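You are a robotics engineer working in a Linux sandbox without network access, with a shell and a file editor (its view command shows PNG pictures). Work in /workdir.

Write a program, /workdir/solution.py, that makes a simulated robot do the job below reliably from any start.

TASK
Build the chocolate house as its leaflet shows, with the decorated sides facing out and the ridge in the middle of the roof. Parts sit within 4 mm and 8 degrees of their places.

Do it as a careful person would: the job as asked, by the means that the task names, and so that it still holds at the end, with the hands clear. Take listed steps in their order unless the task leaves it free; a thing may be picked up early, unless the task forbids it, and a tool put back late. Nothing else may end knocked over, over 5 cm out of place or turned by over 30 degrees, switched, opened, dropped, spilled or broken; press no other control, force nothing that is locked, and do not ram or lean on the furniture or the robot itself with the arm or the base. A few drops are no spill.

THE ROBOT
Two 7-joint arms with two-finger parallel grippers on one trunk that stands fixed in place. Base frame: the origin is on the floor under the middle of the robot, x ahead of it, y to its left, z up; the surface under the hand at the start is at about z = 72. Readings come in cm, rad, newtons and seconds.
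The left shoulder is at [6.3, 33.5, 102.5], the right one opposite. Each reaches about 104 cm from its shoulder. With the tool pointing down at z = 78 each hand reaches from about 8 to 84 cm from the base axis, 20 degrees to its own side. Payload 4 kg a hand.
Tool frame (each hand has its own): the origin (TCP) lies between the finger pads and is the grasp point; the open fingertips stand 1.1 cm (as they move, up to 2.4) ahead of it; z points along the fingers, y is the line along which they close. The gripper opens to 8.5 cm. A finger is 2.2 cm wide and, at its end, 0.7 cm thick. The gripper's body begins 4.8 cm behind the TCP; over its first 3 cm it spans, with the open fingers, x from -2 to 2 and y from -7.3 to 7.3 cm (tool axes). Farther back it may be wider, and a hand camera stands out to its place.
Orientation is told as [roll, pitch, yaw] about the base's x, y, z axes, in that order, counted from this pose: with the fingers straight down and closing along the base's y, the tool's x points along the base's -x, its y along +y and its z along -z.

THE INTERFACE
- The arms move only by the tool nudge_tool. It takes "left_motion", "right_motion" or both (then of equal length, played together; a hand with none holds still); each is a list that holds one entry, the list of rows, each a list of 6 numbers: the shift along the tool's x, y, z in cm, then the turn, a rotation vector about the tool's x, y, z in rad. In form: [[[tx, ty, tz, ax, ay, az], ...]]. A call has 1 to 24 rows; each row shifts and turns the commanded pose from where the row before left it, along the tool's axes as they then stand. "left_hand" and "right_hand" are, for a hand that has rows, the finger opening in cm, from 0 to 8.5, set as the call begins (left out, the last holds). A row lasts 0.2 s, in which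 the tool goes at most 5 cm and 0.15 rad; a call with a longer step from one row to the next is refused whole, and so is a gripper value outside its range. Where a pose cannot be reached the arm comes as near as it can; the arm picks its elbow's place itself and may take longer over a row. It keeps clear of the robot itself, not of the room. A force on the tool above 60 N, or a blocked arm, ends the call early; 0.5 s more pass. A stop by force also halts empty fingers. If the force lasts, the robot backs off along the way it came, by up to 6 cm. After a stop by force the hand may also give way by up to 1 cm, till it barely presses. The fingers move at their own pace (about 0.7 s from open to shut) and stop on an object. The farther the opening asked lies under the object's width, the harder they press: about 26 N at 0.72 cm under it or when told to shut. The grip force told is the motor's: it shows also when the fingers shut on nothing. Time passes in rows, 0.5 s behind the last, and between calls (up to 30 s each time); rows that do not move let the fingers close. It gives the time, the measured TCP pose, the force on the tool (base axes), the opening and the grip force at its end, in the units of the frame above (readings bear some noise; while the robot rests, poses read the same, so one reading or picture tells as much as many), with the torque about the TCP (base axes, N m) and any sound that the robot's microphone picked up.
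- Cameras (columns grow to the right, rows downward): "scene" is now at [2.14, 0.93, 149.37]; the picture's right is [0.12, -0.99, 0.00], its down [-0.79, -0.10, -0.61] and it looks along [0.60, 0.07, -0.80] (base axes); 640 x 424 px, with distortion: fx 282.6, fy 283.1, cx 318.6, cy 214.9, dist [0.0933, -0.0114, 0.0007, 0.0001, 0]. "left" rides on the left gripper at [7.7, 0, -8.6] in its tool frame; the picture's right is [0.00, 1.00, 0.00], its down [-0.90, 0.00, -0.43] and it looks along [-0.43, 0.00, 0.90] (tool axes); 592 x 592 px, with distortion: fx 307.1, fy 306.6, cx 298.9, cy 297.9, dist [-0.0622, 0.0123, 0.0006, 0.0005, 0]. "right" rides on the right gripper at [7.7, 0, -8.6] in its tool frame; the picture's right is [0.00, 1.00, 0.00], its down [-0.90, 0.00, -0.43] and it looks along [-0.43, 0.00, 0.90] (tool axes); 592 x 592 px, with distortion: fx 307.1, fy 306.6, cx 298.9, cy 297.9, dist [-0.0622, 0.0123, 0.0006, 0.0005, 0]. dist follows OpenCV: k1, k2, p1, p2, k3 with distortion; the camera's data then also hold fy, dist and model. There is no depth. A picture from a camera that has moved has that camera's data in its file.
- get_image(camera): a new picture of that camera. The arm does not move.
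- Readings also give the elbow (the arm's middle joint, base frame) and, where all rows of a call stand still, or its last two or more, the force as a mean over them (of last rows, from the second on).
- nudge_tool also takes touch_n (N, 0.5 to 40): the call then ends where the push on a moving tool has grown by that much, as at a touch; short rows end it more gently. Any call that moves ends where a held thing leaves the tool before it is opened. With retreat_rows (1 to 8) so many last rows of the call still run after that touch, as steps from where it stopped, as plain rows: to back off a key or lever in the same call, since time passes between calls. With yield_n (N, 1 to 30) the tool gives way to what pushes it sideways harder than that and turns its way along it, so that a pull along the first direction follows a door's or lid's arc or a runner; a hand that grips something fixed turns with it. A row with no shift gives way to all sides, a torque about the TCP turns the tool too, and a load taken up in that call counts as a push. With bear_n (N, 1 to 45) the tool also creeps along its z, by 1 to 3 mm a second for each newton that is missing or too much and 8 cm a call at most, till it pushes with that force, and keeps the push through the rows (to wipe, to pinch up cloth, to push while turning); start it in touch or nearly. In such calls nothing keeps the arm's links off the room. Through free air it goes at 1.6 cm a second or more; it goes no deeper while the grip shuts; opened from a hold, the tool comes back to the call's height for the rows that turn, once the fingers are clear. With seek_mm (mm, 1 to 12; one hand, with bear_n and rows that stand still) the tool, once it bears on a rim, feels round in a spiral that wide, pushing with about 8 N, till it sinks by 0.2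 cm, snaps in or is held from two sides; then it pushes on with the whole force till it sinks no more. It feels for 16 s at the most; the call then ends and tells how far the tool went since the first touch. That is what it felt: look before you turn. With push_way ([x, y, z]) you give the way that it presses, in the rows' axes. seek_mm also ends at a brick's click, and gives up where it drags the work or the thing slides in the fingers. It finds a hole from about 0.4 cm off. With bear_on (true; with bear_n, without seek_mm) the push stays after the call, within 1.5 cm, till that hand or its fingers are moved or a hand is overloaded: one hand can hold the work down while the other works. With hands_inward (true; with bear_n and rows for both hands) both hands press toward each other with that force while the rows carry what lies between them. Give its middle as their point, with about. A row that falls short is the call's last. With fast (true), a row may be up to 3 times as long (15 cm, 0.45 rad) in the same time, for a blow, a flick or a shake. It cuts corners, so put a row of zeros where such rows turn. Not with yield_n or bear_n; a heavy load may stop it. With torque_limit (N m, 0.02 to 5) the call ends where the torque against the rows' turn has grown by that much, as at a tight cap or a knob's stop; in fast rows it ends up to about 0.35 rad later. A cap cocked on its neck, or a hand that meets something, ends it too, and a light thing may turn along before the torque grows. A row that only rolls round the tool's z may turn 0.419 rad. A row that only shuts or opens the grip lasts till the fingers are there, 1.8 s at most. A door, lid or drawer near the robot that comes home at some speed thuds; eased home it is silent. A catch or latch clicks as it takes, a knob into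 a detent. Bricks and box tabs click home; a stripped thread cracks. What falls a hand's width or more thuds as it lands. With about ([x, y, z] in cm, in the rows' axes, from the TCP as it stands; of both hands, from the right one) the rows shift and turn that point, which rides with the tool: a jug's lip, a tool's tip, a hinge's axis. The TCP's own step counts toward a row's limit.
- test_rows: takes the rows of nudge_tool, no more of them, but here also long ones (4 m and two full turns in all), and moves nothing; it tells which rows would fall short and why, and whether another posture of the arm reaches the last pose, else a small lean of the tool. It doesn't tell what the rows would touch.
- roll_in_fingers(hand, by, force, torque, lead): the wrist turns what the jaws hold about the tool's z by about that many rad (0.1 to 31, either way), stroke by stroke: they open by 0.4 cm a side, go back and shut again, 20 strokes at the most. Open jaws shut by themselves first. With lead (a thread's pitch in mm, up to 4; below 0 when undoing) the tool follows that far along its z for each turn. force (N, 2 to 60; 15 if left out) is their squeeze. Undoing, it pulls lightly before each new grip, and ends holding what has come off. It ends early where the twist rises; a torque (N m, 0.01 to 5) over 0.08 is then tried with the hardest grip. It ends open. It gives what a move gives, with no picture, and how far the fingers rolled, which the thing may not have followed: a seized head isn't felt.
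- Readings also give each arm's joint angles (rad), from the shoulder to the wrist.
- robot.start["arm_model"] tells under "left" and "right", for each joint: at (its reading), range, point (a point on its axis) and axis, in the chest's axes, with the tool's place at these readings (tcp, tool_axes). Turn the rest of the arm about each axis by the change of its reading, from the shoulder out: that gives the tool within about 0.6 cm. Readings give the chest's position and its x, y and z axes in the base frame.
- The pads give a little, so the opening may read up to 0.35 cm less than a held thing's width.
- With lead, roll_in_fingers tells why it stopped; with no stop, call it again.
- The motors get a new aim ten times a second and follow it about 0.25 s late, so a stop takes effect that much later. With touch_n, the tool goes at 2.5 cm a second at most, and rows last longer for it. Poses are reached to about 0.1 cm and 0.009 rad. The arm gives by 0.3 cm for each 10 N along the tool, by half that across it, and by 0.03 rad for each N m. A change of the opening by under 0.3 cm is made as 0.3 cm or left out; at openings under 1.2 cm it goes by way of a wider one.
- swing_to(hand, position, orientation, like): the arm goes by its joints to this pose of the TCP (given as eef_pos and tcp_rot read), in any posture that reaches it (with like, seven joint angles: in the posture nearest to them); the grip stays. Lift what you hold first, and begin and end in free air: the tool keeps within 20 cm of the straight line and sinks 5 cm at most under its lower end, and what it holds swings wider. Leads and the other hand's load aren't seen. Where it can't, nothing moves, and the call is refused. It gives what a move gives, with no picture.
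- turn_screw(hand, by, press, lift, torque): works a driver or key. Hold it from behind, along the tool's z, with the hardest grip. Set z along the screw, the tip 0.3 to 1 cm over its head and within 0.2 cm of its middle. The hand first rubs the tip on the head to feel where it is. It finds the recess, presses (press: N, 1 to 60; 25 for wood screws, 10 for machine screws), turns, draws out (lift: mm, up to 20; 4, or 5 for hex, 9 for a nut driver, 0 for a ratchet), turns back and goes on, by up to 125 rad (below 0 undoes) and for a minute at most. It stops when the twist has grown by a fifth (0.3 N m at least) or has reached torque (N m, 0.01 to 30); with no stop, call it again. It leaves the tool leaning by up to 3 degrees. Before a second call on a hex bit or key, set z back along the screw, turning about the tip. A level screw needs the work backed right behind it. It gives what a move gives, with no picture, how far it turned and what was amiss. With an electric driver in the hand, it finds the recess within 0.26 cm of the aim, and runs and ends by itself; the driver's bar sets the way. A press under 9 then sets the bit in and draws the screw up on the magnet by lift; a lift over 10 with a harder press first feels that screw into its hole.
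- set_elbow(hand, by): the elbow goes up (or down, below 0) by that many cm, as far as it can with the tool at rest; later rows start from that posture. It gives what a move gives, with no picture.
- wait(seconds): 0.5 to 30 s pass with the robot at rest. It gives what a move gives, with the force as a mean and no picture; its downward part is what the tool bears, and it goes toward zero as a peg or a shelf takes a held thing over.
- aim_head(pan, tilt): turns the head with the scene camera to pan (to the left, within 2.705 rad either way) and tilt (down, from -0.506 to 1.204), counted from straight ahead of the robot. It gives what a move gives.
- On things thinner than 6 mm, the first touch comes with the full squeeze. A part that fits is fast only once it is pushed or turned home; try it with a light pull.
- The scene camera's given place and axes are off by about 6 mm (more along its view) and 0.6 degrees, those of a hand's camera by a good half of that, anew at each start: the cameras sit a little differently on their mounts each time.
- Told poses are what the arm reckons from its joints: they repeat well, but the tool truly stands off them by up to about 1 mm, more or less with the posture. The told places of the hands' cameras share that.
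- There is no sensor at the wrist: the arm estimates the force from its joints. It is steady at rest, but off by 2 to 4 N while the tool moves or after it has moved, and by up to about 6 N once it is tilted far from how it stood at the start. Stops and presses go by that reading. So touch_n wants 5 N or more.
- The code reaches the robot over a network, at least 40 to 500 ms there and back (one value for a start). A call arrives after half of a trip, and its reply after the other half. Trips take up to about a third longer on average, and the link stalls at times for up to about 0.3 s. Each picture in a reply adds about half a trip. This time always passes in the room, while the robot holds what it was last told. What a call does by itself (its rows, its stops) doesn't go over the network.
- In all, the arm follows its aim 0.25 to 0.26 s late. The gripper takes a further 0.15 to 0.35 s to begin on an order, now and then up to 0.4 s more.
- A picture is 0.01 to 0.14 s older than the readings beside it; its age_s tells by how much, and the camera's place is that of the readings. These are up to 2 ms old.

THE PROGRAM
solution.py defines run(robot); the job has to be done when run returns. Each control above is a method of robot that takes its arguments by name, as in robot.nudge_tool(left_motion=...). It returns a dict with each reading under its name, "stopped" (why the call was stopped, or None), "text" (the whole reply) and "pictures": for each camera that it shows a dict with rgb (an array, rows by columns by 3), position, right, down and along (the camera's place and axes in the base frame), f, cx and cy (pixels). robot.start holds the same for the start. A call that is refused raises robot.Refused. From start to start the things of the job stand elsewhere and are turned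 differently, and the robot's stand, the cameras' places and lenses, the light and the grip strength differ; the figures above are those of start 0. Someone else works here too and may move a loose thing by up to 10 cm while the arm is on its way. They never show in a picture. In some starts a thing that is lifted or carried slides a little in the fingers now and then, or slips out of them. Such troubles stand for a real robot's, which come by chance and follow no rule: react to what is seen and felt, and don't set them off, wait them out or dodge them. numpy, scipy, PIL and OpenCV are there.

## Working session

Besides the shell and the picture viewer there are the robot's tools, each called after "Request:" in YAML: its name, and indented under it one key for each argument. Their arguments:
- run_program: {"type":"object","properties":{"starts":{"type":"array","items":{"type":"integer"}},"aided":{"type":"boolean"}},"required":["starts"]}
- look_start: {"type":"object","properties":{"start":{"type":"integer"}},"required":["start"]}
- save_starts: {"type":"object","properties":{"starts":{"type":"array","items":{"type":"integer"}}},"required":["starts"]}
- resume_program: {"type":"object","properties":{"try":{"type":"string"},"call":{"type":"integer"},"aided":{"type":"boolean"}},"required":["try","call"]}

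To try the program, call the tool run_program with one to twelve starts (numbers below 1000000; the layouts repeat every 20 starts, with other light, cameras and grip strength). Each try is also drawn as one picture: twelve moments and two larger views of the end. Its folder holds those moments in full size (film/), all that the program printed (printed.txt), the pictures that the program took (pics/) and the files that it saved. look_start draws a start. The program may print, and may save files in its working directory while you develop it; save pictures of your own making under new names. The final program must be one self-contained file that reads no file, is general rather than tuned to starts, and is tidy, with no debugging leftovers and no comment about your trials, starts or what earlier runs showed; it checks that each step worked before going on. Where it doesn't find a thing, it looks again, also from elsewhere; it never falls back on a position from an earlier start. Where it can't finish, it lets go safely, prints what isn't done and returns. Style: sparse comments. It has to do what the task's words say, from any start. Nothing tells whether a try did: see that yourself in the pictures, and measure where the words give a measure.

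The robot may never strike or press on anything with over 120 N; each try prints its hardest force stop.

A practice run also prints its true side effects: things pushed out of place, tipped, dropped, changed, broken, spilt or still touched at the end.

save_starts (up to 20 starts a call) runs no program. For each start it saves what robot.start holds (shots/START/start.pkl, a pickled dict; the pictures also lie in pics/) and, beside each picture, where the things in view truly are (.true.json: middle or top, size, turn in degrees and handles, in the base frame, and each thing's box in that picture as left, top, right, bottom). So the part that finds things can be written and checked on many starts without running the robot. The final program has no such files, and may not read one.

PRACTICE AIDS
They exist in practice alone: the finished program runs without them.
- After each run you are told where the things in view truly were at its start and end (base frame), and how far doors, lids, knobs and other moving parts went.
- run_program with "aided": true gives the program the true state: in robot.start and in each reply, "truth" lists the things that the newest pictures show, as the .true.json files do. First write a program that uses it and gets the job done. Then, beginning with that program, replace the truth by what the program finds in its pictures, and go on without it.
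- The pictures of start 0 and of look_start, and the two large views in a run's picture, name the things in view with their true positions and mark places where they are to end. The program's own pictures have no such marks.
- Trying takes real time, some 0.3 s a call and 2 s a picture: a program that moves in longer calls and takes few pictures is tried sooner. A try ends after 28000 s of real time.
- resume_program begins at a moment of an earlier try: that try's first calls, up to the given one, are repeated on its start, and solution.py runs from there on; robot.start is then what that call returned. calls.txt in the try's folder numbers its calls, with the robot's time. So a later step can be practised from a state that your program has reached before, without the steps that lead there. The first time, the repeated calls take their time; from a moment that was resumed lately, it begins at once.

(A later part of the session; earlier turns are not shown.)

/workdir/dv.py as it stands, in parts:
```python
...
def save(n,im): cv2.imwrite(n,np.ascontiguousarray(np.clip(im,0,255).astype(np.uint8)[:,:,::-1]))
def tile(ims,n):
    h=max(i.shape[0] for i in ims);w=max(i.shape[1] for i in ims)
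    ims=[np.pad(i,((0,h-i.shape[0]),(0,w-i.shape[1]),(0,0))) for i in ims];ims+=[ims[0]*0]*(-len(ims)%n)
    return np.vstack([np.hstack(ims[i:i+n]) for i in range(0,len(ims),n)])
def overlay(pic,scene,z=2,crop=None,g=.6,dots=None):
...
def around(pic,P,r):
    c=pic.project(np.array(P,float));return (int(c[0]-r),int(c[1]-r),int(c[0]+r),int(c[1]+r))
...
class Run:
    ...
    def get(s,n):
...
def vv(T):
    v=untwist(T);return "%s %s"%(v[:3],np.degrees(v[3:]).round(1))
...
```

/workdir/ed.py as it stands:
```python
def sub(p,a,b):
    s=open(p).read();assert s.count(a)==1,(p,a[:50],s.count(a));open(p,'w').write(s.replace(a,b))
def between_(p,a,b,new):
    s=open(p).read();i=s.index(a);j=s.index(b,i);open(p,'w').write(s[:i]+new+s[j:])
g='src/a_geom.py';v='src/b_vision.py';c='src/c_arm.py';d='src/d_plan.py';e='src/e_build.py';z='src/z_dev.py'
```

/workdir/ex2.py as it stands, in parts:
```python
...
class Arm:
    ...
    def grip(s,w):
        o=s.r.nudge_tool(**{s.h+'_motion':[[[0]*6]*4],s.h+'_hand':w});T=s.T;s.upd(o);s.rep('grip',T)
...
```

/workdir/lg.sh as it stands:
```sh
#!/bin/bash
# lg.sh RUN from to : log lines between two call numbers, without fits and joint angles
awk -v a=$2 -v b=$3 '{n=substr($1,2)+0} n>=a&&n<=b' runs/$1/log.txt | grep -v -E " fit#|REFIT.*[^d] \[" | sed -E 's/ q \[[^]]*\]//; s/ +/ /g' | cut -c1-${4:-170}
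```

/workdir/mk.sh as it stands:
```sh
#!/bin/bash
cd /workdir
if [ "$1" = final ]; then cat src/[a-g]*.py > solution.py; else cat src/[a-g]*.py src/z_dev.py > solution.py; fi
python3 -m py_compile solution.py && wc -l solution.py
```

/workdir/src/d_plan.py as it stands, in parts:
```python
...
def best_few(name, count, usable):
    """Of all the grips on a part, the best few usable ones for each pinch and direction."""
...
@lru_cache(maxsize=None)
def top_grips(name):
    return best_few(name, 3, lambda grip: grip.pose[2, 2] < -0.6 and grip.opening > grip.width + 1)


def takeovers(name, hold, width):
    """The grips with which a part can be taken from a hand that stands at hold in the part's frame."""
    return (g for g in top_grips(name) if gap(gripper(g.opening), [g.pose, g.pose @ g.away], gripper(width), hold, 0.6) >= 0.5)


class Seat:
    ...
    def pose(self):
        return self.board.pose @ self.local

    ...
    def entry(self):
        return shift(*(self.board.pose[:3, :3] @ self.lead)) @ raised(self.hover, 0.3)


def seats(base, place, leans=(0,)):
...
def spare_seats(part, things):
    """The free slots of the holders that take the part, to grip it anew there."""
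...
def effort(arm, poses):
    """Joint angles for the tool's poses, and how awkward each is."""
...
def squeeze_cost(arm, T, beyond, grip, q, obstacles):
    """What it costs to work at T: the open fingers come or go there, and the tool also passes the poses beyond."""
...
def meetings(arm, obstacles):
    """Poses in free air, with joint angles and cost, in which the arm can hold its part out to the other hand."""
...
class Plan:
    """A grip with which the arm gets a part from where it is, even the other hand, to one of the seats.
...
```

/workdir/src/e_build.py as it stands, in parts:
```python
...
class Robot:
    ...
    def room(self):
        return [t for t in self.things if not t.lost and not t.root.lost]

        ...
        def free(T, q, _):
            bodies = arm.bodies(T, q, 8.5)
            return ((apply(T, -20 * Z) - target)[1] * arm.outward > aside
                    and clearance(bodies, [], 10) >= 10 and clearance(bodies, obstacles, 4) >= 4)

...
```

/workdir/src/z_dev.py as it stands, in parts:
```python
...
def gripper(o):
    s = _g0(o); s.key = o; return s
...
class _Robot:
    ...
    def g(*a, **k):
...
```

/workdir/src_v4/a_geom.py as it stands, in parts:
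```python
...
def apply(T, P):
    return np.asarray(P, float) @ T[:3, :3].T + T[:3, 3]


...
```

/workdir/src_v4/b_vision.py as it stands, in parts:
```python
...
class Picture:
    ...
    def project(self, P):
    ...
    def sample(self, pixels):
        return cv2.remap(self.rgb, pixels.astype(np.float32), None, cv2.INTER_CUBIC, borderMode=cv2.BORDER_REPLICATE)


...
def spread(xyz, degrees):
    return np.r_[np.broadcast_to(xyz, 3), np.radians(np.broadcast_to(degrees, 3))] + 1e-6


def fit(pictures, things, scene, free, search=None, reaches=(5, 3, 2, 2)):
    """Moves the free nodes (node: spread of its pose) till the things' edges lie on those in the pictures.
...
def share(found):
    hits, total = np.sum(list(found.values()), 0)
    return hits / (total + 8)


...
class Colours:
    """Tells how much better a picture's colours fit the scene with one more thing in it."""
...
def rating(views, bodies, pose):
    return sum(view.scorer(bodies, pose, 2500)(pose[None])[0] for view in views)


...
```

```bash
cd /workdir && export OMP_NUM_THREADS=1 && grep -E "FOUND door|TAKE.*door" runs/017_start62/log.txt | sed -E 's/ +/ /g'| cut -c1-200; ./lg.sh 017_start62 188 193 | cut -c1-150; python3 - <<'EOF'
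from dv import *
r=Run('017_start63');k=r.get(222);b,t=k['b'],k['thing'];ims=[]
for p in k['pictures']:
    sc=b.room();v=Colours(p,sc)
    print(rating([v],[(t.shape,np.eye(4))],t.pose),share(fit([p],[t],sc+[t],{t:spread(.01,.1)})))
    R=int(9*307/norm(p.pose[:3,3]-t.middle));ims.append(cv2.resize(overlay(p,[t],2,around(p,t.middle,R),1),(400,400),interpolation=cv2.INTER_AREA))
    px=p.project(apply(t.pose,[[0,0,4],[0,0,1]]));print(p.sample(px[None]))
save('v/a.png',tile(ims,3))
EOF
```

```text
[150 349s] TAKE#379 door left cost 2.3 lean 0 at [43.71 24.28 73.6 ] grip [ 0. -0.96 3.93] [ 0. 0.14 -0.99] [-1. -0. -0.] q [ 0.5 0.62 0.34 2.21 -0.69 0.26 -2.68] -> [ 0.46 0.92 -0.04 1.36 -0.08 0.95 
[185 457s] FOUND door [54.97 2.28 73.96] [ 0.01 0.01 -1. ] [ 0.45 -0.9 -0. ] TRUE off [-0.03 -0.02 -0.04] yaw -154.0/-154 tilt 90/90
[185 457s] TAKE#446 door left cost 5.0 lean 0 at [54.2 3.82 73.95] grip [-0.7 -1.94 1.73] [0. 1. 0.] [-0. -0. -1.] q [ 0.51 0.95 -0.09 1.32 0.11 0.87 2.05] -> [ 0.51 0.95 -0.09 1.32 0.11 0.87 2.05]
[188 491s] nudge l 3 [55.48 2.52 84.86] d [ 0.02 0.01 -5.49] err [-0.02 -0.01 0. ] 0.3 w 6.51 F [-0.5, -1.7, -0.1] 
[189 494s] nudge l 11 [55.49 2.55 79.31] d [ 0.04 0.02 -5.5 ] err [-0.03 0.01 -0.05] 0.1 w 6.51 F [-0.1, -0.6, -0.2] 
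[191 498s] nudge l 9 [55.58 2.55 75.89] d [ 0.06 0.03 -3.43] err [ 0.03 -0.03 0.01] 0.1 w 6.51 F [0.5, -1.2, 0.7] 
[192 500s] nudge l 4 [55.58 2.57 75.94] d [0. 0. 0.] err [0. 0.02 0.05] 0.0 w 5.04 F [0.4, -1.1, 0.8] 
[193 501s] nudge l 3 [55.52 2.59 77.42] d [0. 0. 1.5] err [-0.06 0.02 -0.02] 0.1 w 5.04 F [0.5, 0.8, -3.0] 
[193 501s] REVIEW
3.8299785012193333 0.9248554913294798
[[[33.35 10.43  0.56]
  [31.02 12.14 -0.16]]]
6.9103523030695495 0.6555555555555556
[[[ 46.98  25.91  19.12]
  [139.3  126.3  100.5 ]]]
-24.5618828551179 0.5555555555555556
[[[23.94  6.24  0.19]
  [21.38  4.04 -0.02]]]
```

View /workdir/v/a.png

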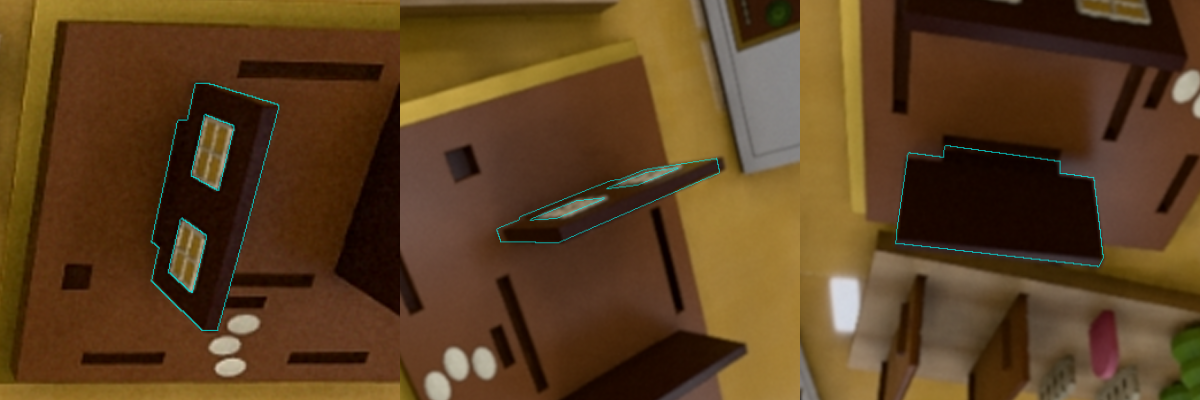

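```bash
cd /workdir && export OMP_NUM_THREADS=1 && python3 - <<'EOF'
from dv import *
r=Run('017_start62');k=r.get(462);b=k['b'];L,R=b.arms;part=L.held
ch=seats(b.base,4,(0,-3.5,3.5));hold=inv(part.pose)@L.pose
print('hold',vv(inv(L.grip.pose)@hold))
for h in (L.grip.pose,hold): print([(g.pose[:3,3],g.pose[:3,2],g.width) for g in takeovers('door',h,L.grip.width)])
print(len(meetings(L,[t for t in b.room() if t is not part])))
print(Plan(R,part,ch,b.room()).cost,Plan(R,part,spare_seats(part,b.room()),b.room()).cost)
EOF
```

```text
hold [-0.02 -0.   -0.06] [-0.  0. -0.]
[(array([0.  , 1.37, 2.37]), array([ 0.  , -0.71, -0.71]), 2.8), (array([0.  , 1.37, 2.37]), array([ 0.  , -0.71, -0.71]), 2.8)]
[(array([0.  , 1.37, 2.37]), array([ 0.  , -0.71, -0.71]), 2.8), (array([0.  , 1.37, 2.37]), array([ 0.  , -0.71, -0.71]), 2.8)]
60
inf inf
```

```bash
cd /workdir && export OMP_NUM_THREADS=1 && python3 - <<'EOF'
from dv import *
import dv
r=Run('017_start62');k=r.get(462);b=k['b'];L,R=b.arms;part=L.held
ch=seats(b.base,4,(0,-3.5,3.5))+spare_seats(part,b.room());hold=inv(part.pose)@L.pose
G=list(takeovers('door',hold,L.grip.width));others=[t for t in b.room() if t is not part]
for g in G:
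    q,c=effort(R,np.array([s.pose@g.pose for s in ch]));print(c,[squeeze_cost(R,s.pose@g.pose,[s.entry@g.pose],g,qq,others) for s,qq,cc in zip(ch,q,c) if cc<99])
    M=meetings(L,others);print(np.sort(effort(R,np.array([m[0]@g.pose for m in M]))[1])[:5],M[-1][2])
dv.islice=lambda it,n:__import__('itertools').islice(it,400)
t0=time.time();print(len(meetings(L,others)),Plan(R,part,ch,b.room()).cost,time.time()-t0)
EOF
sed -i 's/ns\[5:9\]/ns[5:16]/; s/if k\[.thing.\].name==.base.\]/if k["thing"].name=="base" and k["reach"]==6]/' b5.py; R=$(cd runs; ls -d 017_*); grep -c "LOCATE" runs/017_start*/log.txt | head -0; for r in $R; do awk '/MOUNT/{exit} /LOCATE/{n++} END{printf "%d ", n}' runs/$r/log.txt; done;  DEPTH=0.12 python3 b5.py $R; DEPTH=0.7 python3 b5.py $R
```

```text
[1.2  1.35 1.09  inf 2.56 1.18  inf 1.38  inf 2.13  inf  inf 1.31] [inf, inf, inf, inf, inf, inf, inf, inf]
[2.13 2.24 3.36 3.56 4.06] 1.9342619064133681
[1.13 1.42 0.88  inf 2.45 0.82  inf 0.85  inf 2.14 2.66  inf 1.25] [inf, inf, inf, inf, inf, inf, inf, inf, inf]
[1.98 2.34 3.36 3.36 3.76] 1.9342619064133681
101 inf 1.1212832927703857
6 6 6 6 6 12 12 6 56:7/24 57:1/24 58:0/24 59:4/24 60:1/24 61:4/16 62:0/16 63:0/24
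56:0/24 57:0/24 58:0/24 59:0/24 60:0/24 61:4/16 62:0/16 63:0/24
```

```bash
cd /workdir && export OMP_NUM_THREADS=1 && cat > e1.py <<'EOF'
from ed import *
sub(d,'''def top_grips(name):
    return best_few(name, 3, lambda grip: grip.pose[2, 2] < -0.6 and grip.opening > grip.width + 1)
''','''def top_grips(name):
    """The grips that leave the part's foot free."""
    return best_few(name, 3, lambda grip: grip.pose[2, 2] < -0.6 and grip.opening > grip.width + 1
                    and apply(grip.pose, gripper(grip.width).corners)[:, 2].min() > 0.1)
''')
EOF
python3 e1.py && ./mk.sh; for r in 61 62; do awk '/MOUNT/{exit} /LOCATE/{print}' runs/017_start$r/log.txt | sed -E 's/ +/ /g'| cut -c1-140; done; echo; for f in runs/01[2-7]*/log.txt; do awk '/MOUNT/{exit} /LOCATE/{n++; for(i=1;i<=NF;i++) if($i ~ /^[01]\.[0-9][0-9]$/){s=s" "$i; break}} END{print substr(FILENAME,6,12), n, s}' $f; done | awk '$2>0' | cut -c1-90
```

```text
1958 solution.py
[7 17s] LOCATE#2 2.2s base 0.90 [49.88 3.38 72.83] [ 1. -0.1 -0. ] TRUE off [0.18 0.08 0.03] yaw -96.0/-96 tilt 0/0
[9 21s] LOCATE#10 4.0s roof holder 0.91 [44.68 29.36 72.8 ] [ 0.97 -0.25 0. ] TRUE off [-0.02 0.26 0. ] yaw -104.0/-105 tilt 0/0
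[11 24s] LOCATE#14 4.0s wall holder 0.95 [ 48.93 -20.2 72.8 ] [ 1. -0. -0.] 
[13 28s] LOCATE#18 5.1s leaflet 0.60 [78.6 23.42 85.25] [ 0.99 -0.15 0. ] 
[15 34s] LOCATE#27 3.1s leaflet 0.55 [79.36 35.21 85.25] [-0.99 0.15 0. ] TRUE off [ 1.46 11.51 -0.05] yaw -99.0/81 tilt 0/0
[17 39s] LOCATE#33 6.3s leaflet 0.46 [80.46 39.15 85.25] [-0.99 0.15 -0. ] TRUE off [ 2.56 15.45 -0.05] yaw -99.0/81 tilt 0/0
[19 47s] LOCATE#42 9.7s leaflet 0.53 [78.01 23.06 85.25] [-0.99 0.15 -0. ] TRUE off [ 0.11 -0.64 -0.05] yaw -99.0/81 tilt 0/0
[22 60s] LOCATE#49 5.3s leaflet 0.37 [78.19 24.22 85.25] [-0.99 0.15 0. ] TRUE off [ 0.29 0.52 -0.05] yaw -99.0/81 tilt 0/0
[24 66s] LOCATE#58 6.0s leaflet 0.40 [78.27 24.19 85.25] [ 0.99 -0.15 0. ] 
[28 75s] LOCATE#62 3.1s leaflet 0.60 [78.61 23.89 85.25] [ 0.99 -0.15 0. ] 
[30 78s] LOCATE#70 5.7s ridge 0.97 [32.5 4.33 74.2 ] [-0.06 1. 0. ] TRUE off [0. 0.13 0. ] yaw 4.0/4 tilt 0/0
[32 86s] LOCATE#78 4.0s base 0.59 [49.56 3.61 72.83] [ 1. -0.1 0. ] TRUE off [-0.14 0.31 0.03] yaw -96.0/-95 tilt 0/0
[8 23s] LOCATE#2 7.8s base 0.91 [50.04 2.94 72.83] [-0.95 -0.31 -0. ] TRUE off [ 1.04 -0.76 0.03] yaw 108.0/108 tilt 0/0
[10 27s] LOCATE#10 10.1s roof holder 0.89 [45.99 28.29 72.8 ] [ 1. -0.04 0. ] TRUE off [ 0.79 -0.61 0. ] yaw -92.0/-92 tilt 0/0
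[12 32s] LOCATE#17 4.9s wall holder 0.91 [ 49.03 -23.02 72.8 ] [ 1. -0.03 -0. ] TRUE off [ 0.83 -1.12 0. ] yaw -92.0/-92 tilt 0/0
[14 36s] LOCATE#20 5.6s leaflet 0.60 [75.98 29.34 85.25] [-1. 0.03 -0. ] 
[16 42s] LOCATE#29 1.0s leaflet 0.58 [79.2 41.61 85.25] [ 1. -0.03 -0. ] TRUE off [ 4.9 11.31 -0.05] yaw -92.0/-91 tilt 0/0
[18 46s] LOCATE#36 4.2s leaflet 0.28 [74.78 43.42 85.25] [-1. 0.03 -0. ] TRUE off [ 0.48 13.12 -0.05] yaw -92.0/89 tilt 0/0
[20 54s] LOCATE#43 4.8s leaflet 0.31 [74.34 14.45 85.25] [-1. 0.03 -0. ] TRUE off [ 0.04 -15.85 -0.05] yaw -92.0/88 tilt 0/0
[22 64s] LOCATE#48 6.6s leaflet 0.26 [78.77 15.32 85.25] [ 0.95 0.32 -0. ] TRUE off [ 4.47 -14.98 -0.05] yaw -92.0/-71 tilt 0/0
[24 73s] LOCATE#56 3.5s leaflet 0.20 [86.44 11.49 85.25] [0.48 0.87 0. ] TRUE off [ 12.14 -18.81 -0.05] yaw -92.0/-29 tilt 0/0
[28 83s] LOCATE#63 1.9s leaflet 0.62 [76.32 29.12 85.25] [-1. 0.06 0. ] 
[30 86s] LOCATE#71 4.3s ridge 0.96 [ 31.47 -15.5 74.2 ] [-0.07 -1. 0. ] TRUE off [ 0.67 -0.9 0. ] yaw 176.0/176 tilt 0/0
[32 94s] LOCATE#77 3.7s base 0.62 [49.08 3.92 72.83] [-0.95 -0.32 -0. ] TRUE off [0.08 0.22 0.03] yaw 108.0/109 tilt 0/0

012_start20/ 6  0.85 0.88 0.93 0.73 0.93 0.56
012_start21/ 6  0.97 0.89 0.96 0.70 0.96 0.71
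012_start22/ 6  0.93 0.92 0.96 0.66 0.96 0.78
012_start23/ 6  0.93 0.84 0.97 0.74 0.90 0.49
012_start24/ 6  0.96 0.93 0.97 0.78 0.93 0.60
012_start25/ 6  0.98 0.92 0.96 0.71 0.97 0.94
012_start26/ 6  0.90 0.90 0.96 0.69 0.95 0.63
012_start27/ 6  0.98 0.89 0.95 0.78 0.96 0.97
013_start28/ 6  0.93 0.92 0.96 0.75 0.92 0.84
013_start29/ 6  0.95 0.82 0.89 0.66 0.87 0.92
013_start30/ 6  0.91 0.94 0.98 0.70 0.93 0.89
013_start31/ 6  0.93 0.91 0.96 0.73 0.64 0.89
013_start32/ 6  0.89 0.89 0.93 0.80 0.95 0.97
013_start33/ 6  0.96 0.90 0.97 0.72 0.93 0.45
013_start34/ 6  0.98 0.91 0.94 0.80 0.91 0.50
013_start35/ 6  0.93 0.93 0.95 0.69 0.96 0.89
014_start36/ 6  0.90 0.93 0.95 0.75 0.96 0.72
014_start37/ 6  0.93 0.92 0.95 0.69 0.97 0.58
014_start38/ 6  0.97 0.92 0.98 0.69 0.96 0.56
014_start39/ 6  0.98 0.92 0.97 0.71 0.97 0.56
014_start40/ 6  0.90 0.93 0.95 0.68 0.96 0.94
014_start41/ 6  0.95 0.91 0.97 0.64 0.97 0.65
014_start42/ 12  0.94 0.93 0.97 0.60 0.38 0.33 0.26 0.51 0.51 0.60 0.96 0.60
014_start43/ 6  0.97 0.92 0.97 0.69 0.93 0.70
014_start44/ 6  0.97 0.92 0.96 0.77 0.94 0.94
014_start45/ 6  0.85 0.92 0.96 0.79 0.95 0.97
015_start46/ 6  0.93 0.93 0.95 0.66 0.96 0.60
015_start47/ 6  0.97 0.91 0.98 0.70 0.96 0.74
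015_start48/ 6  0.92 0.92 0.92 0.72 0.91 0.77
015_start49/ 6  0.94 0.90 0.97 0.69 0.82 0.62
015_start50/ 6  0.92 0.87 0.96 0.80 0.92 0.83
015_start51/ 6  0.95 0.86 0.92 0.77 0.80 0.90
015_start52/ 6  0.90 0.87 0.89 0.78 0.95 0.63
015_start53/ 6  0.98 0.91 0.97 0.61 0.92 0.94
015_start54/ 6  0.93 0.93 0.95 0.72 0.95 0.51
015_start55/ 6  0.91 0.92 0.92 0.66 0.93 0.95
017_start56/ 6  0.93 0.89 0.95 0.76 0.97 0.70
017_start57/ 6  0.89 0.88 0.94 0.66 0.95 0.70
017_start58/ 6  0.93 0.91 0.96 0.76 0.94 0.67
017_start59/ 6  0.97 0.90 0.95 0.66 0.97 0.95
017_start60/ 6  0.75 0.93 0.97 0.69 0.96 0.67
017_start61/ 12  0.90 0.91 0.95 0.60 0.55 0.46 0.53 0.37 0.40 0.60 0.97 0.59
017_start62/ 12  0.91 0.89 0.91 0.60 0.58 0.28 0.31 0.26 0.20 0.62 0.96 0.62
017_start63/ 6  0.91 0.90 0.94 0.65 0.89 0.78
```

```bash
cd /workdir && ls && cat mk.sh && cat ed.py && wc -l src/*.py && cat src/e_build.py
```

```text
__pycache__
all.txt
b1.py
b2.py
b3.py
b4.pkl
b4.py
b5.py
ba0.py
bad.txt
cam.py
drops.pkl
drops.py
dv.py
e1.py
ed.py
ev.py
ex2.py
ex_head.py
fake.py
fk.sh
g1.py
g10.py
g11.py
g12.py
g13.py
g14.py
g15.py
g16.py
g17.py
g2.py
g20.py
g21.py
g22.py
g23.py
g24.py
g3.py
g4.py
g5.py
g6.py
g7.py
g8.py
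g9.py
geo.py
lg.sh
mk.sh
mountR0.npy
pics
runs
s1.py
shots
solution.py
src
src_v1
src_v2
src_v3
src_v4
start0
t1.py
t17.py
t18.py
t19.py
t2.py
t3.py
t4.py
t5.py
t6.py
t7.py
v
#!/bin/bash
cd /workdir
if [ "$1" = final ]; then cat src/[a-g]*.py > solution.py; else cat src/[a-g]*.py src/z_dev.py > solution.py; fi
python3 -m py_compile solution.py && wc -l solution.py
def sub(p,a,b):
    s=open(p).read();assert s.count(a)==1,(p,a[:50],s.count(a));open(p,'w').write(s.replace(a,b))
def between_(p,a,b,new):
    s=open(p).read();i=s.index(a);j=s.index(b,i);open(p,'w').write(s[:i]+new+s[j:])
g='src/a_geom.py';v='src/b_vision.py';c='src/c_arm.py';d='src/d_plan.py';e='src/e_build.py';z='src/z_dev.py'
   376 src/a_geom.py
   360 src/b_vision.py
   137 src/c_arm.py
   346 src/d_plan.py
   603 src/e_build.py
   136 src/z_dev.py
  1958 total

# ---------------------------------------------------------------- getting about

class Robot:
    """The two arms and the things that they know of."""

    def __init__(self, robot):
        self.robot = robot
        self.arms = left, right = Arm(robot, "left"), Arm(robot, "right")
        left.other, right.other = right, left
        self.things = []
        for name in ("base", "roof holder", "wall holder", "leaflet", "ridge"):
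            thing = Thing(name, spot(55, 0, z=TABLE_Z), berth=1.5 * (name == "leaflet"))
            thing.lost = True
            self.things += [thing] + [Thing(part, spot(x, y), thing) for part, x, y in STOCK.get(name, [])]
        self.base = self.things[0]

    def room(self):
        return [t for t in self.things if not t.lost and not t.root.lost]

    def obstacles(self, arm, with_other=True):
        return [t for t in self.room() if t is not arm.held] + [arm.other.hand, *arm.other.links] * with_other

    def travel(self, arm, goal, q, opening=None):
        way = route(arm, goal, q, self.obstacles(arm), opening)
        for mover in (arm.other, arm, arm.other):
            if way is None and self.park(mover):
                way = route(arm, goal, q, self.obstacles(arm), opening)
        if way is None:
            raise Trouble(f"there is no clear way for the {arm.side} arm")
        poses, joints = way
        if not near(arm.pose, poses[0], 0.5, 2) and not arm.move(poses[0], step=2.0):
            raise Trouble(f"the {arm.side} arm met something")
        if not arm.move(poses[1:], opening=opening):
            raise Trouble(f"the {arm.side} arm met something")
        if not near(arm.pose, poses[-1], 0.8, 3) or (not arm.held and abs(arm.joints - joints).max() > 0.6):
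            arm.swing(poses[-1], joints)
        if not near(arm.pose, poses[-1], 0.8, 3):
            raise Trouble(f"the {arm.side} arm fell short")
        if not near(poses[-1], goal, 0.1, 1):
            self.creep(arm, goal)

    def approach(self, arm, T, q, opening=None, height=0.0):
        """Travels to free air near the pose."""
        others = self.obstacles(arm, arm.other.held is not None)
        for goal, joints in exits(arm, T, arm.solve(T, q)[0][0], others, 2.5, opening, height):
            return self.travel(arm, goal, joints, opening)
        raise Trouble(f"the {arm.side} hand cannot get to its work")

    def creep(self, arm, poses):
        start = arm.pose
        if not arm.move(poses, step=0.5, touch_n=9):
            arm.move(between(arm.pose, start, int(apart(arm.pose, start)[0] / 2) + 1)[0], step=0.5)
            raise Trouble(f"the {arm.side} hand touched something")

    def park(self, arm):
        """Takes the arm out to its side, with a part no farther than the table goes; returns whether it moved."""
        goal, q = arm.parked, arm.PARKED
        if arm.held:
            goal = frame(arm.pose[:3, :3], (self.base.middle[0] - 8, self.base.middle[1] + 18 * arm.outward, TABLE_Z + 22))
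            q = arm.solve(goal, arm.joints)[0][0]
        way = None if near(arm.pose, goal, 3, 10) else route(arm, goal, q, self.obstacles(arm))
        return way is not None and arm.move(way[0][0], step=2.0) and arm.move(way[0][1:])

    def clear_view(self):
        for arm in self.arms + self.arms[:1]:
            if not arm.held:
                self.park(arm)

    def watch(self, arm, ghost, merit, elevations, keep_off=(), aside=-99):
        """Brings the arm's camera to where it would see most of the ghost, weighing directions by their merit.
        Its wrist stays so far to its own side. Returns whether there was such a place."""
        target = apply(ghost.pose, ghost.shape.centre * (1, 1, 0.5))
        obstacles = self.obstacles(arm) + list(keep_off)
        scene = [t for t in self.obstacles(arm.other, False) if not near(t.pose, ghost.pose, 0.1, 1)] + [*keep_off[:1], ghost]

        def worth(T, q, cost):
            way = apply(T, arm.camera[:3, 3]) - target
            return merit(unit(way)) / norm(way) / (1 + 0.15 * cost + 0.05 * norm(q - arm.joints))

        def seen(T):
            camera = copy(arm.lens)
            camera.told, camera.bodies = T @ arm.camera, [(gripper(8.5), T)]
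            return 5 + len(Edges(camera, [ghost], scene).pixels)

        def free(T, q, _):
            bodies = arm.bodies(T, q, 8.5)
            return ((apply(T, -20 * Z) - target)[1] * arm.outward > aside
                    and clearance(bodies, [], 10) >= 10 and clearance(bodies, obstacles, 4) >= 4)

        views = sorted(viewpoints(arm, target, (27, 34, 41), elevations), key=lambda view: -worth(*view))
        views = [(arm.pose, arm.joints, -1)] * (arm.width > 8) + views
        best = [(seen(T) * worth(T, q, cost), T, q) for T, q, cost in islice((v for v in views if free(*v)), 60)]
        for _, T, q in sorted(best, key=lambda b: -b[0])[:6]:
            if T is not arm.pose and route(arm, T, q, self.obstacles(arm), 8.5):
                self.travel(arm, T, q, 8.5)
            if near(arm.pose, T, 1, 4):
                return True
        return False


# ---------------------------------------------------------------- finding and measuring

def level(node):
    """Puts a board's model flat on the table."""
    T = node.local
    node.local = spot(T[0, 3], T[1, 3], np.degrees(np.arctan2(T[1, 0], T[0, 0])),
                      TABLE_Z - (node.shape.low[2] if node.shape else 0))


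class Surveyor(Robot):
    """Keeps the models of the things where the things are."""

    def __init__(self, robot):
        super().__init__(robot)
        self.head = Thing("mount", np.eye(4))
        self.seen = set()

    def overview(self, pan=0.05):
        self.robot.aim_head(pan=pan, tilt=0.92)
        return Picture(self.robot.get_image(camera="scene")["pictures"]["scene"], self.head, self.arms[0].both())

    def locate(self, thing, pictures, reach):
        """Searches the pictures for a thing within reach of where it was, and puts its model at the likeliest pose.
        Returns the share of its edges that show there."""
        group = [t for t in self.things if t.rides_on(thing) and (t is thing or not t.lost)]
        scene = [t for t in self.room() if t not in group]
        boards = [t for t in scene if t.name in ("base", *STOCK)]
        part, was = thing.name in PINCHES, thing.pose
        dropped = part and thing in self.seen
        step = 1.2 if part else 2.5
        places = thing.middle[:2] + list(product(np.arange(-(reach // step), reach // step + 1) * step, repeat=2))
        places = np.c_[places, np.full(len(places), TABLE_Z)]
        for board in boards * dropped:
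            places[(abs(apply(inv(board.pose), places)) < board.shape.high)[:, :2].all(1), 2] = board.pose[2, 3]
        moves = np.tile(np.eye(4), (len(places), 1, 1))
        moves[:, :3, 3] = places
        groups = [moves @ turn("z", yaw) @ T for T in postures(thing.shape, dropped) for yaw in range(0, 360, 15)]
        sway = spread((0.6, 0.6, 0.5), (9, 9, 6)) if dropped else spread((step / 2, step / 2, 0), (0, 0, 6))
        views, bodies = [Colours(p, scene) for p in pictures], [(t.shape, inv(was) @ t.pose) for t in group]
        if dropped:
            groups += [T[None] for T in (was, *niches(thing, self.base, scene))]
        found = scan(views, bodies, groups, sway)

        def judge(T):
            self.place(thing, T)
            free = {thing: spread(0.4, 5)} if dropped else {thing.root: spread((0.5, 0.5, 0), (0, 0, 2))}
            edges = share(fit(pictures, group, scene + group, free, list(free)))
            lifted = raised(thing.pose, 0.5 + TAB * (thing.pose[2, 2] > 0.9))
            if dropped and len(pictures) > 1 and clearance([(thing.shape, lifted)], boards, 0.1) <= 0:
                edges /= 2
            score = rating(views, bodies, thing.pose) * edges ** 2
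            return (score, edges, thing.pose) if score > 0 else (0, 0, was)

        likely = [T for score, T in found[:6] if score > max(0, 0.6 * found[0][0])] + [was] * dropped
        best = max([(0, 0, was)] + [judge(T) for T in likely], key=first)
        if dropped and best[0]:
            best = max([best] + [judge(best[2] @ flipped(thing.name, axis)) for axis in "xyz"], key=first)
        self.place(thing, best[2])
        return best[1]

    def place(self, thing, pose):
        if thing.name in PINCHES:
            thing.set_down(pose)
        else:
            thing.local = pose

    def find(self, thing):
        """Looks for a lost thing with the head, then with a hand from one side after another.
        A part that has fallen must show in three pictures of a hand."""
        fallen = thing.name in PINCHES and thing in self.seen
        was = raised(thing.pose, fallen * min(0, TABLE_Z + 4 - thing.middle[2]))
        for pan, reach in ((0.05, 22), (0.25, 8), (-0.15, 48)) if thing in self.seen else ((0.05, 48), (-0.15, 48)):
            self.clear_view()
            self.place(thing, was)
            edges, pictures = self.locate(thing, [self.overview(pan)], reach), []
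            for looks_left in range(5, -1, -1):
                if edges > 0.6 and len(pictures) >= 3 * fallen:
                    thing.lost = False
                    self.seen.update(t for t in self.things if t.rides_on(thing))
                    return self.settle(thing, pictures) if fallen else None
                if edges < 0.4:
                    self.place(thing, was)
                if looks_left:
                    pictures = pictures[-2:] + self.look_at(thing, pictures)
                    edges = self.locate(thing, pictures, 5 if edges > 0.5 else 16) if pictures else 0
        self.place(thing, was)
        raise Stuck(f"the {thing.name} is not to be found")

    def look_at(self, thing, earlier):
        """A picture of the thing by the nearer free hand, from another side than the earlier ones."""
        def merit(direction):
            fresh = min([norm(direction - unit(p.pose[:3, 3] - thing.middle)) for p in earlier] + [0.8])
            return fresh ** 2 * (1.5 - (thing.name == "tree") * direction @ thing.pose[:3, 2])

        for arm in sorted(self.arms, key=lambda arm: abs(arm.points[1, 1] - thing.middle[1])):
            if not arm.held and self.watch(arm, Thing(thing.name, thing.pose), merit, (45, 60, 75)):
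                return [arm.picture()]
        return []

    def settle(self, part, pictures):
        """Refines the pose of a fallen part, a tree's by the corners of its trunk, and rests it on what is under it."""
        if part.name == "roof slab" and not grooves_in_front(pictures, part, self.room()):
            part.set_down(part.pose @ flipped(part.name, "z"))
        start, best = part.pose, (-1, None)
        for spin in range(0, 90, 9) if part.name == "tree" else [0]:
            part.set_down(start @ turn("z", spin))
            hits = fit(pictures, [part], self.room(), {part: spread(0.2, 3)})[part][0]
            best = max(best, (hits, part.pose), key=first)
        others = [t for t in self.room() if t is not part]
        clear = [height for height in np.arange(-0.3, 0.35, 0.04)
                 if clearance([(part.shape, raised(best[1], height + 0.04))], others, 0.1) > 0.02]
        part.set_down(raised(best[1], clear[0] if clear and clear[0] > -0.3 else 0))

    def measure(self, pictures, board, reach, depth=0.12):
        """Fits the board with all on it, as the first picture's arm reckons; raises Trouble if it has moved."""
        things = [t for t in self.room() if t.rides_on(board)]
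        level(board)
        free = {board: spread((reach, reach, depth), (0.25, 0.25, 4 * reach)), **{p.slack: spread(0.2, 0.35) for p in pictures[1:]}}
        start, was, fits = [node.local for node in free], board.local, []
        for searching in (False, True):
            for picture, node, local in zip(pictures, free, start):
                node.local = local
                if searching:
                    fit([picture], things, self.room(), {node: free[node]}, [node], (5, 3))
            found = fit(pictures, things, self.room(), free)
            fits.append((share(found) - 0.01 * searching, [node.local for node in free]))
        edges, locals_ = max(fits, key=first)
        for node, local in zip(free, locals_):
            node.local = local
        if edges < 0.68 and board.shape:
            fitted, board.local = board.local, was
            again = self.locate(board, pictures, 13)
            if again < edges + 0.1:
                board.local = fitted
            edges = max(edges, again)
        if edges < 0.5:
            board.local, (board if board.shape else things[0]).lost = was, True
            raise Trouble(f"the {things[0].name} is not where it was")
        if not near(board.local, was, 2.2, 8):
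            raise Trouble(f"the {things[0].name} has moved")

    def review(self):
        """Checks with the head whether anything stands elsewhere now."""
        self.clear_view()
        picture = self.overview()
        for root in {t.root: None for t in self.room() if t.root.name != "hand"}:
            things, was = [t for t in self.room() if t.rides_on(root)], root.local
            found = fit([picture], things, self.room(), {root: spread((0.7, 0.7, 0), (0, 0, 2))}, [root])
            if share(found) < 0.55:
                root.local = was
                (root if root.shape else things[0]).lost = sum(total for _, total in found.values()) > 40

    def calibrate(self, arm):
        """Finds how the hand's camera sits on its mount, from pictures of the base with the wrist rolled."""
        centre = self.base.pose[:3, 3]
        ahead = unit(unit((centre - arm.points[1]) * (1, 1, 0)) * 0.4 - Z)
        across = unit(np.cross(ahead, Z))
        T = frame(np.array([np.cross(across, ahead), across, ahead]).T, centre - 19 * ahead)
        T = min((T, T @ turn("z", 180)), key=lambda T: abs(arm.solve(T)[0][0, 6]))
< truncated lines 347-359 >
            mount, base = twist(x[:6] * spreads[:6]), self.base.pose @ twist(x[6:] * spreads[6:])
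            return np.concatenate([x] + [untwist(inv(p.told @ mount) @ base @ S) / spread(0.04, 0.1)
                                         for p, S in zip(pictures, seen_from)])

        result = least_squares(errors, np.zeros(12))
        if abs(result.fun).max() > 7:
            raise Trouble(f"the pictures of the {arm.side} hand disagree")
        arm.mount.local = twist(result.x[:6] * spreads[:6])
        self.base.local = self.base.local @ twist(result.x[6:] * spreads[6:])
        arm.calibrated = True
        self.park(arm)

    def calibrate_head(self):
        """Corrects the head camera's pose by the base, which the hands have measured, and the other things with it."""
        picture = self.overview()
        before = picture.pose
        if share(fit([picture], [self.base], self.room(), {self.head: spread(0.6, 0.7)}, [self.head])) < 0.6:
            self.head.local = np.eye(4)
        correction = picture.pose @ inv(before)
        for root in {t.root for t in self.room()} - {self.base}:
            root.local = correction @ root.local
            level(root)

    def check_hold(self, arm, pictures):
        """Measures how the part lies in the fingers; returns whether it has slid."""
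        pads = arm.held.parent
        was = pads.local
        close, *wide = (spread((by, 0.05, by), (0.05, degrees, 0.05)) for by, degrees in ((0.07, 0.8), (0.3, 2), (0.7, 7), (0.5, 25)))
        if refit(pictures, arm.held, pads, self.room(), close, wide) < 0.35:
            pads.local = was
        return not near(was, pads.local, 0.3, 3)


# ---------------------------------------------------------------- building

def sits(part, pose, rest):
    """Whether the part at that pose is as near to rest as the task asks. A tree's spin doesn't show."""
    if pose is None:
        return False
    distance, degrees = apart(pose @ shift(*part.shape.centre), rest @ shift(*part.shape.centre))
    if part.name == "tree":
        degrees = np.degrees(norm(pose[:3, 2] - rest[:3, 2]))
    return distance < (0.28 if part.name == "ridge" else 0.4) and degrees < 6


class Builder(Surveyor):
    # Offsets (along, across, degrees) at which a part is offered to its slot. A tree can spin unseen in the fingers.
    OFFERS = [(0, 0, 0), (0.16, 0, 0), (-0.16, 0, 0), (0, 0.13, 0), (0, -0.13, 0), (0, 0, 0), (0.3, 0, 0), (-0.3, 0, 0)]
    SPINS = [(0, 0, 0), (0, 0, 0), (0, 0, 4), (0, 0, -4), (0.1, 0, 0), (-0.1, 0, 0), (0, 0.1, 0), (0, -0.1, 0), (0, 0, 8), (0, 0, -8)]

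    def __init__(self, robot):
        super().__init__(robot)
        self.built = {}

    def take(self, plan):
        arm, part, grip = plan.arm, plan.part, plan.grip
        giver = arm.other if plan.meeting else None

        def tool():
            return part.pose @ turn("x", plan.lean) @ grip.pose

        def look(reach):
            if giver:
                self.check_hold(giver, [giver.picture(), arm.picture()])
            else:
                self.measure([arm.picture()], part.root, reach)

        if giver:
            self.travel(giver, *plan.meeting)
        elif (part.middle - arm.other.pose[:3, 3])[1] * arm.outward < 12:
            self.park(arm.other)
        part.tried += [tool()[:3, 2]] * part.loose
        opening = min(8.5, round(grip.opening + 0.25 * abs(plan.lean), 1))
        self.approach(arm, tool() @ grip.away, plan.pick_q, opening, 0 if giver else 8)
        if plan.seat and not giver:
            self.post_watcher(plan)
        look(0.6)
        arm.move(between(arm.pose, tool() @ grip.away, 2)[0], step=2.0)
        self.creep(arm, [tool() @ grip.away] + [tool()] * (not part.loose and not giver))
        if part.loose or giver:
            look(0.35)
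            self.creep(arm, [tool() @ grip.away, tool()])
        else:
            look(0.25)
        if not near(arm.pose, tool(), 1.0, 5):
            raise Trouble(f"the {part.name} has moved")
        if not near(arm.pose, tool(), 0.2, 1.2):
            arm.move(tool(), step=0.5)
        arm.set_fingers(0.0)
        if abs(arm.width - grip.width) > 0.35:
            self.release(arm, grip)
            part.lost = not giver
            raise Trouble(f"the fingers missed the {part.name}")
        up = Z if part.loose else part.pose[:3, 2] - np.radians(plan.lean) * part.pose[:3, 1]
        part.local = part.local @ turn("x", plan.lean)
        if giver:
            giver.let_go()
        self.clasp(arm, part, grip)
        if giver:
            self.release(giver, giver.grip)
        else:
            arm.move(shift(*1.5 * up) @ arm.pose, step=0.6)

    def clasp(self, arm, part, grip):
        """The part rides with the hand from now on, squared by the pads."""
        pads = Thing("pads", shift(z=fingertip(grip.width) - 1.2), arm.hand)
        ideal = inv(grip.pose)
        off = untwist(inv(pads.pose) @ part.pose @ inv(ideal) @ pads.local) * (1, 0, 1, 0, 1, 0)
        part.parent, part.local = pads, twist(off) @ inv(pads.local) @ ideal
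        arm.held, arm.grip, part.tried = part, grip, []

    def release(self, arm, grip):
        if arm.held:
            arm.let_go()
        arm.set_fingers(grip.opening)
        arm.move(arm.pose @ grip.away, step=0.6)

    def post_watcher(self, plan):
        """Brings the other hand's camera to where it will see the part over its seat."""
        arm = plan.arm
        end = plan.seat.hover @ (inv(arm.load[1]) if arm.held else plan.grip.pose)
        poses, joints = sweep(arm, arm.pose, arm.joints, raised(end, 6), plan.put_q)
        keep_off = [ghost for T, q in [(end, plan.put_q), *zip(poses[::-5], joints[::-5])]
                    for ghost in ghosts(arm.bodies(T, q, plan.grip.opening))]
        plan.watched = self.watch(arm.other, Thing(plan.part.name, plan.seat.hover),
                                  lambda direction: 0.1 + min(0.7, abs(direction @ end[:3, 1])), (25, 36, 47), keep_off, 14)
        if not plan.watched:
            self.park(arm.other)

    def put(self, plan):
        arm, part, seat = plan.arm, plan.part, plan.seat

        def tool(pose):
            return pose @ inv(part.pose) @ arm.pose

        def look(reach):
            pictures = [arm.picture(), arm.other.picture() if plan.watched else self.overview()]
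            self.measure(pictures, seat.board, reach)
            return pictures

        def check_grip(reach):
            if self.check_hold(arm, look(reach)) and Plan(arm, part, [seat], self.room()).cost == np.inf:
                raise Trouble(f"the {part.name} has slid in the fingers")

        def home():
            sunk = apply(part.pose, part.shape.centre)[2] - apply(seat.pose, part.shape.centre)[2] < 0.35
            return sunk and (part.name == "tree" or near(part.pose, seat.pose, 0.6, 4.5))

        def lower(offset):
            arm.move(tool(raised(seat.pose, 0.0 if seat.slotted else 0.08) @ offset), step=0.2, touch_n=6)
            return home()

        def insert(offset):
            """A part that meets the slot's rim can give way in the fingers unfelt; that must still show once it is lifted."""
            above, hold = arm.pose, part.parent.local
            if not lower(offset):
                return False
            self.check_hold(arm, look(0.25))
            if home():
                return True
            arm.move(above, step=0.5)
            part.parent.local = hold
            return not self.check_hold(arm, look(0.25)) and lower(offset)

        def offer(offset):
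            for _ in range(3):
                check_grip(0.25)
                close = near(part.pose, seat.hover @ offset, 0.3, 1.5)
                arm.move(tool(seat.hover @ offset), step=0.5)
                if close:
                    break
            above, inside = arm.pose, False
            try:
                inside = insert(offset)
            finally:
                if not inside:
                    arm.move(above, step=0.5)
            return inside

        self.approach(arm, tool(seat.entry), plan.put_q, height=2.5)
        if not plan.watched:
            self.post_watcher(plan)
        check_grip(0.6)
        self.creep(arm, [tool(seat.entry), tool(seat.hover)])
        if not any(offer(spot(*offset)) for offset in (self.SPINS if part.name == "tree" else self.OFFERS)):
            if part.name == "tree":
                part.local = part.local @ turn("z", 18)
            raise Trouble(f"the {part.name} does not go in")
        self.release(arm, arm.grip)
        part.parent, part.local = seat.board, seat.rest
        if seat.place is not None:
            self.built[seat.place] = part
        self.check_seated([part], look(0.25))

    def seen_at(self, part, pictures):
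        """Where the pictures show the part; None if not near where it should be."""
        local = part.local
        agrees = refit(pictures, part, part, self.room(), spread(0.06, 1), [spread(0.25, 3), spread(0.5, 8)])
        pose, part.local = part.pose, local
        return pose if agrees > 0.35 else None

    def check_seated(self, parts, pictures):
        """Counts a part as lost if it seems out of place in the pictures, and then in new ones that are aimed at it."""
        for part in [part for part in parts if not sits(part, self.seen_at(part, pictures), part.pose)]:
            pose = self.seen_at(part, self.close_look(part) or pictures)
            if not sits(part, pose, part.pose):
                self.built = {place: t for place, t in self.built.items() if t is not part}
                part.set_down(part.pose if pose is None else pose)
                part.lost = True
                raise Trouble(f"the {part.name} does not sit right")

    def close_look(self, thing):
        self.clear_view()
        pictures = self.look_at(thing, [])
        pictures += self.look_at(thing, pictures)
        if pictures:
            self.measure(pictures, thing.root, 0.6)
        return pictures

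    def adopt(self, part):
        """Counts a part that has been found anew as built if it sits in its place."""
        for place in self.open_places():
            for seat in seats(self.base, place) if PLACES[place][0] == part.name else []:
                if part.loose and sits(part, part.pose, self.base.pose @ seat.rest):
                    part.parent, part.local, self.built[place] = self.base, seat.rest, part

    def best_plan(self, arms, part, choices):
        return min((Plan(arm, part, choices, self.room()) for arm in arms), key=lambda plan: plan.cost)

    def plan_for(self, arms, part, choices):
        """The best plan to get the part to one of the seats, if need be by way of a holder's slot."""
        plan = self.best_plan(arms, part, choices)
        if plan.cost < 8:
            return plan
        others = [t for t in self.room() if t is not part]
        stages = spare_seats(part, self.room())
        for seat in stages:
            seat.cost += min(Plan(arm, Thing(part.name, seat.rest, seat.board), choices, others).cost for arm in self.arms)
        return self.best_plan(arms, part, choices + [seat for seat in stages if seat.cost < np.inf])

    def choose(self, places):
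        """The plan for the next part of a step. A part that is held or has fallen goes first."""
        parts = [t for t in self.room() if t.name == PLACES[places[0]][0] and t not in self.built.values()]
        choices = [seat for place in places for seat in seats(self.base, place)]
        for arm in self.arms:
            if arm.held:
                choices = [seat for place in places for seat in seats(self.base, place, (0, -3.5, 3.5))]
                plan = self.plan_for([arm], arm.held, choices)
                return plan if plan.cost < 25 else self.plan_for([arm.other], arm.held, choices)
        for part in parts:
            if part.loose:
                plan = self.plan_for(self.arms, part, choices)
                return plan if plan.cost < 25 else self.best_plan(self.arms, part, [])
        plans = {(i, k): self.best_plan(self.arms, part, seats(self.base, place))
                 for i, part in enumerate(parts) for k, place in enumerate(places)}

        def total(key):
            rest = plans.get((1 - key[0], 1 - key[1]))
            return plans[key].cost + (0.9 * min(rest.cost, 50) if rest else 0)

        plan = plans[min(plans, key=total)]
        return plan if plan.cost < np.inf else min((self.plan_for(self.arms, t, choices) for t in parts), key=lambda p: p.cost)

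    def open_places(self):
        return [place for place in range(len(PLACES)) if place not in self.built]

    def advance(self):
        """Does the next thing that is needed; returns whether the house is finished."""
        for thing in self.things:
            if thing.lost:
                self.find(thing)
                self.adopt(thing)
        if not all(arm.calibrated for arm in self.arms):
            for arm in self.arms:
                if not arm.calibrated:
                    self.calibrate(arm)
            self.calibrate_head()
        places = self.open_places()
        if not places:
            return self.inspect()
        plan = self.choose([place for place in places if PLACES[place][0] == PLACES[places[0]][0]])
        if plan.cost == np.inf:
            plan.part.lost = plan.part.loose
            raise Trouble(f"there is no grip for the {plan.part.name}")
        if not plan.arm.held:
            self.take(plan)
        if plan.seat:
            self.put(plan)
        return False

    def inspect(self):
        pictures = self.close_look(self.base)
        if pictures:
            self.check_seated(list(self.built.values()), pictures)
        return True

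    def build(self):
        tries, trouble = Counter(), None
        while True:
            stage = len(self.built)
            tries[stage] += 1
            if tries[stage] > 12:
                raise Stuck(trouble or "no try brought it further")
            try:
                if trouble and tries[stage] % 3 == 0:
                    self.review()
                if self.advance():
                    return
            except Trouble as cause:
                trouble = cause

    def stand_down(self):
        """Lowers what a hand still holds till it rests, lets it go, and takes the hands away."""
        for arm in self.arms:
            with suppress(Trouble):
                if arm.held:
                    height = apply(arm.held.pose, arm.held.shape.corners)[:, 2].min() - TABLE_Z
                    arm.move(raised(arm.pose, -height), step=0.4, touch_n=6)
                    self.release(arm, arm.grip)
        self.clear_view()


def run(robot):
    builder = Builder(robot)
    try:
        builder.build()
    except Stuck as cause:
        missing = [PLACES[place][0] for place in builder.open_places()]
        print(f"Not finished: {cause}. Not in place: {', '.join(missing) or 'none that is known'}.")
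    builder.stand_down()
```

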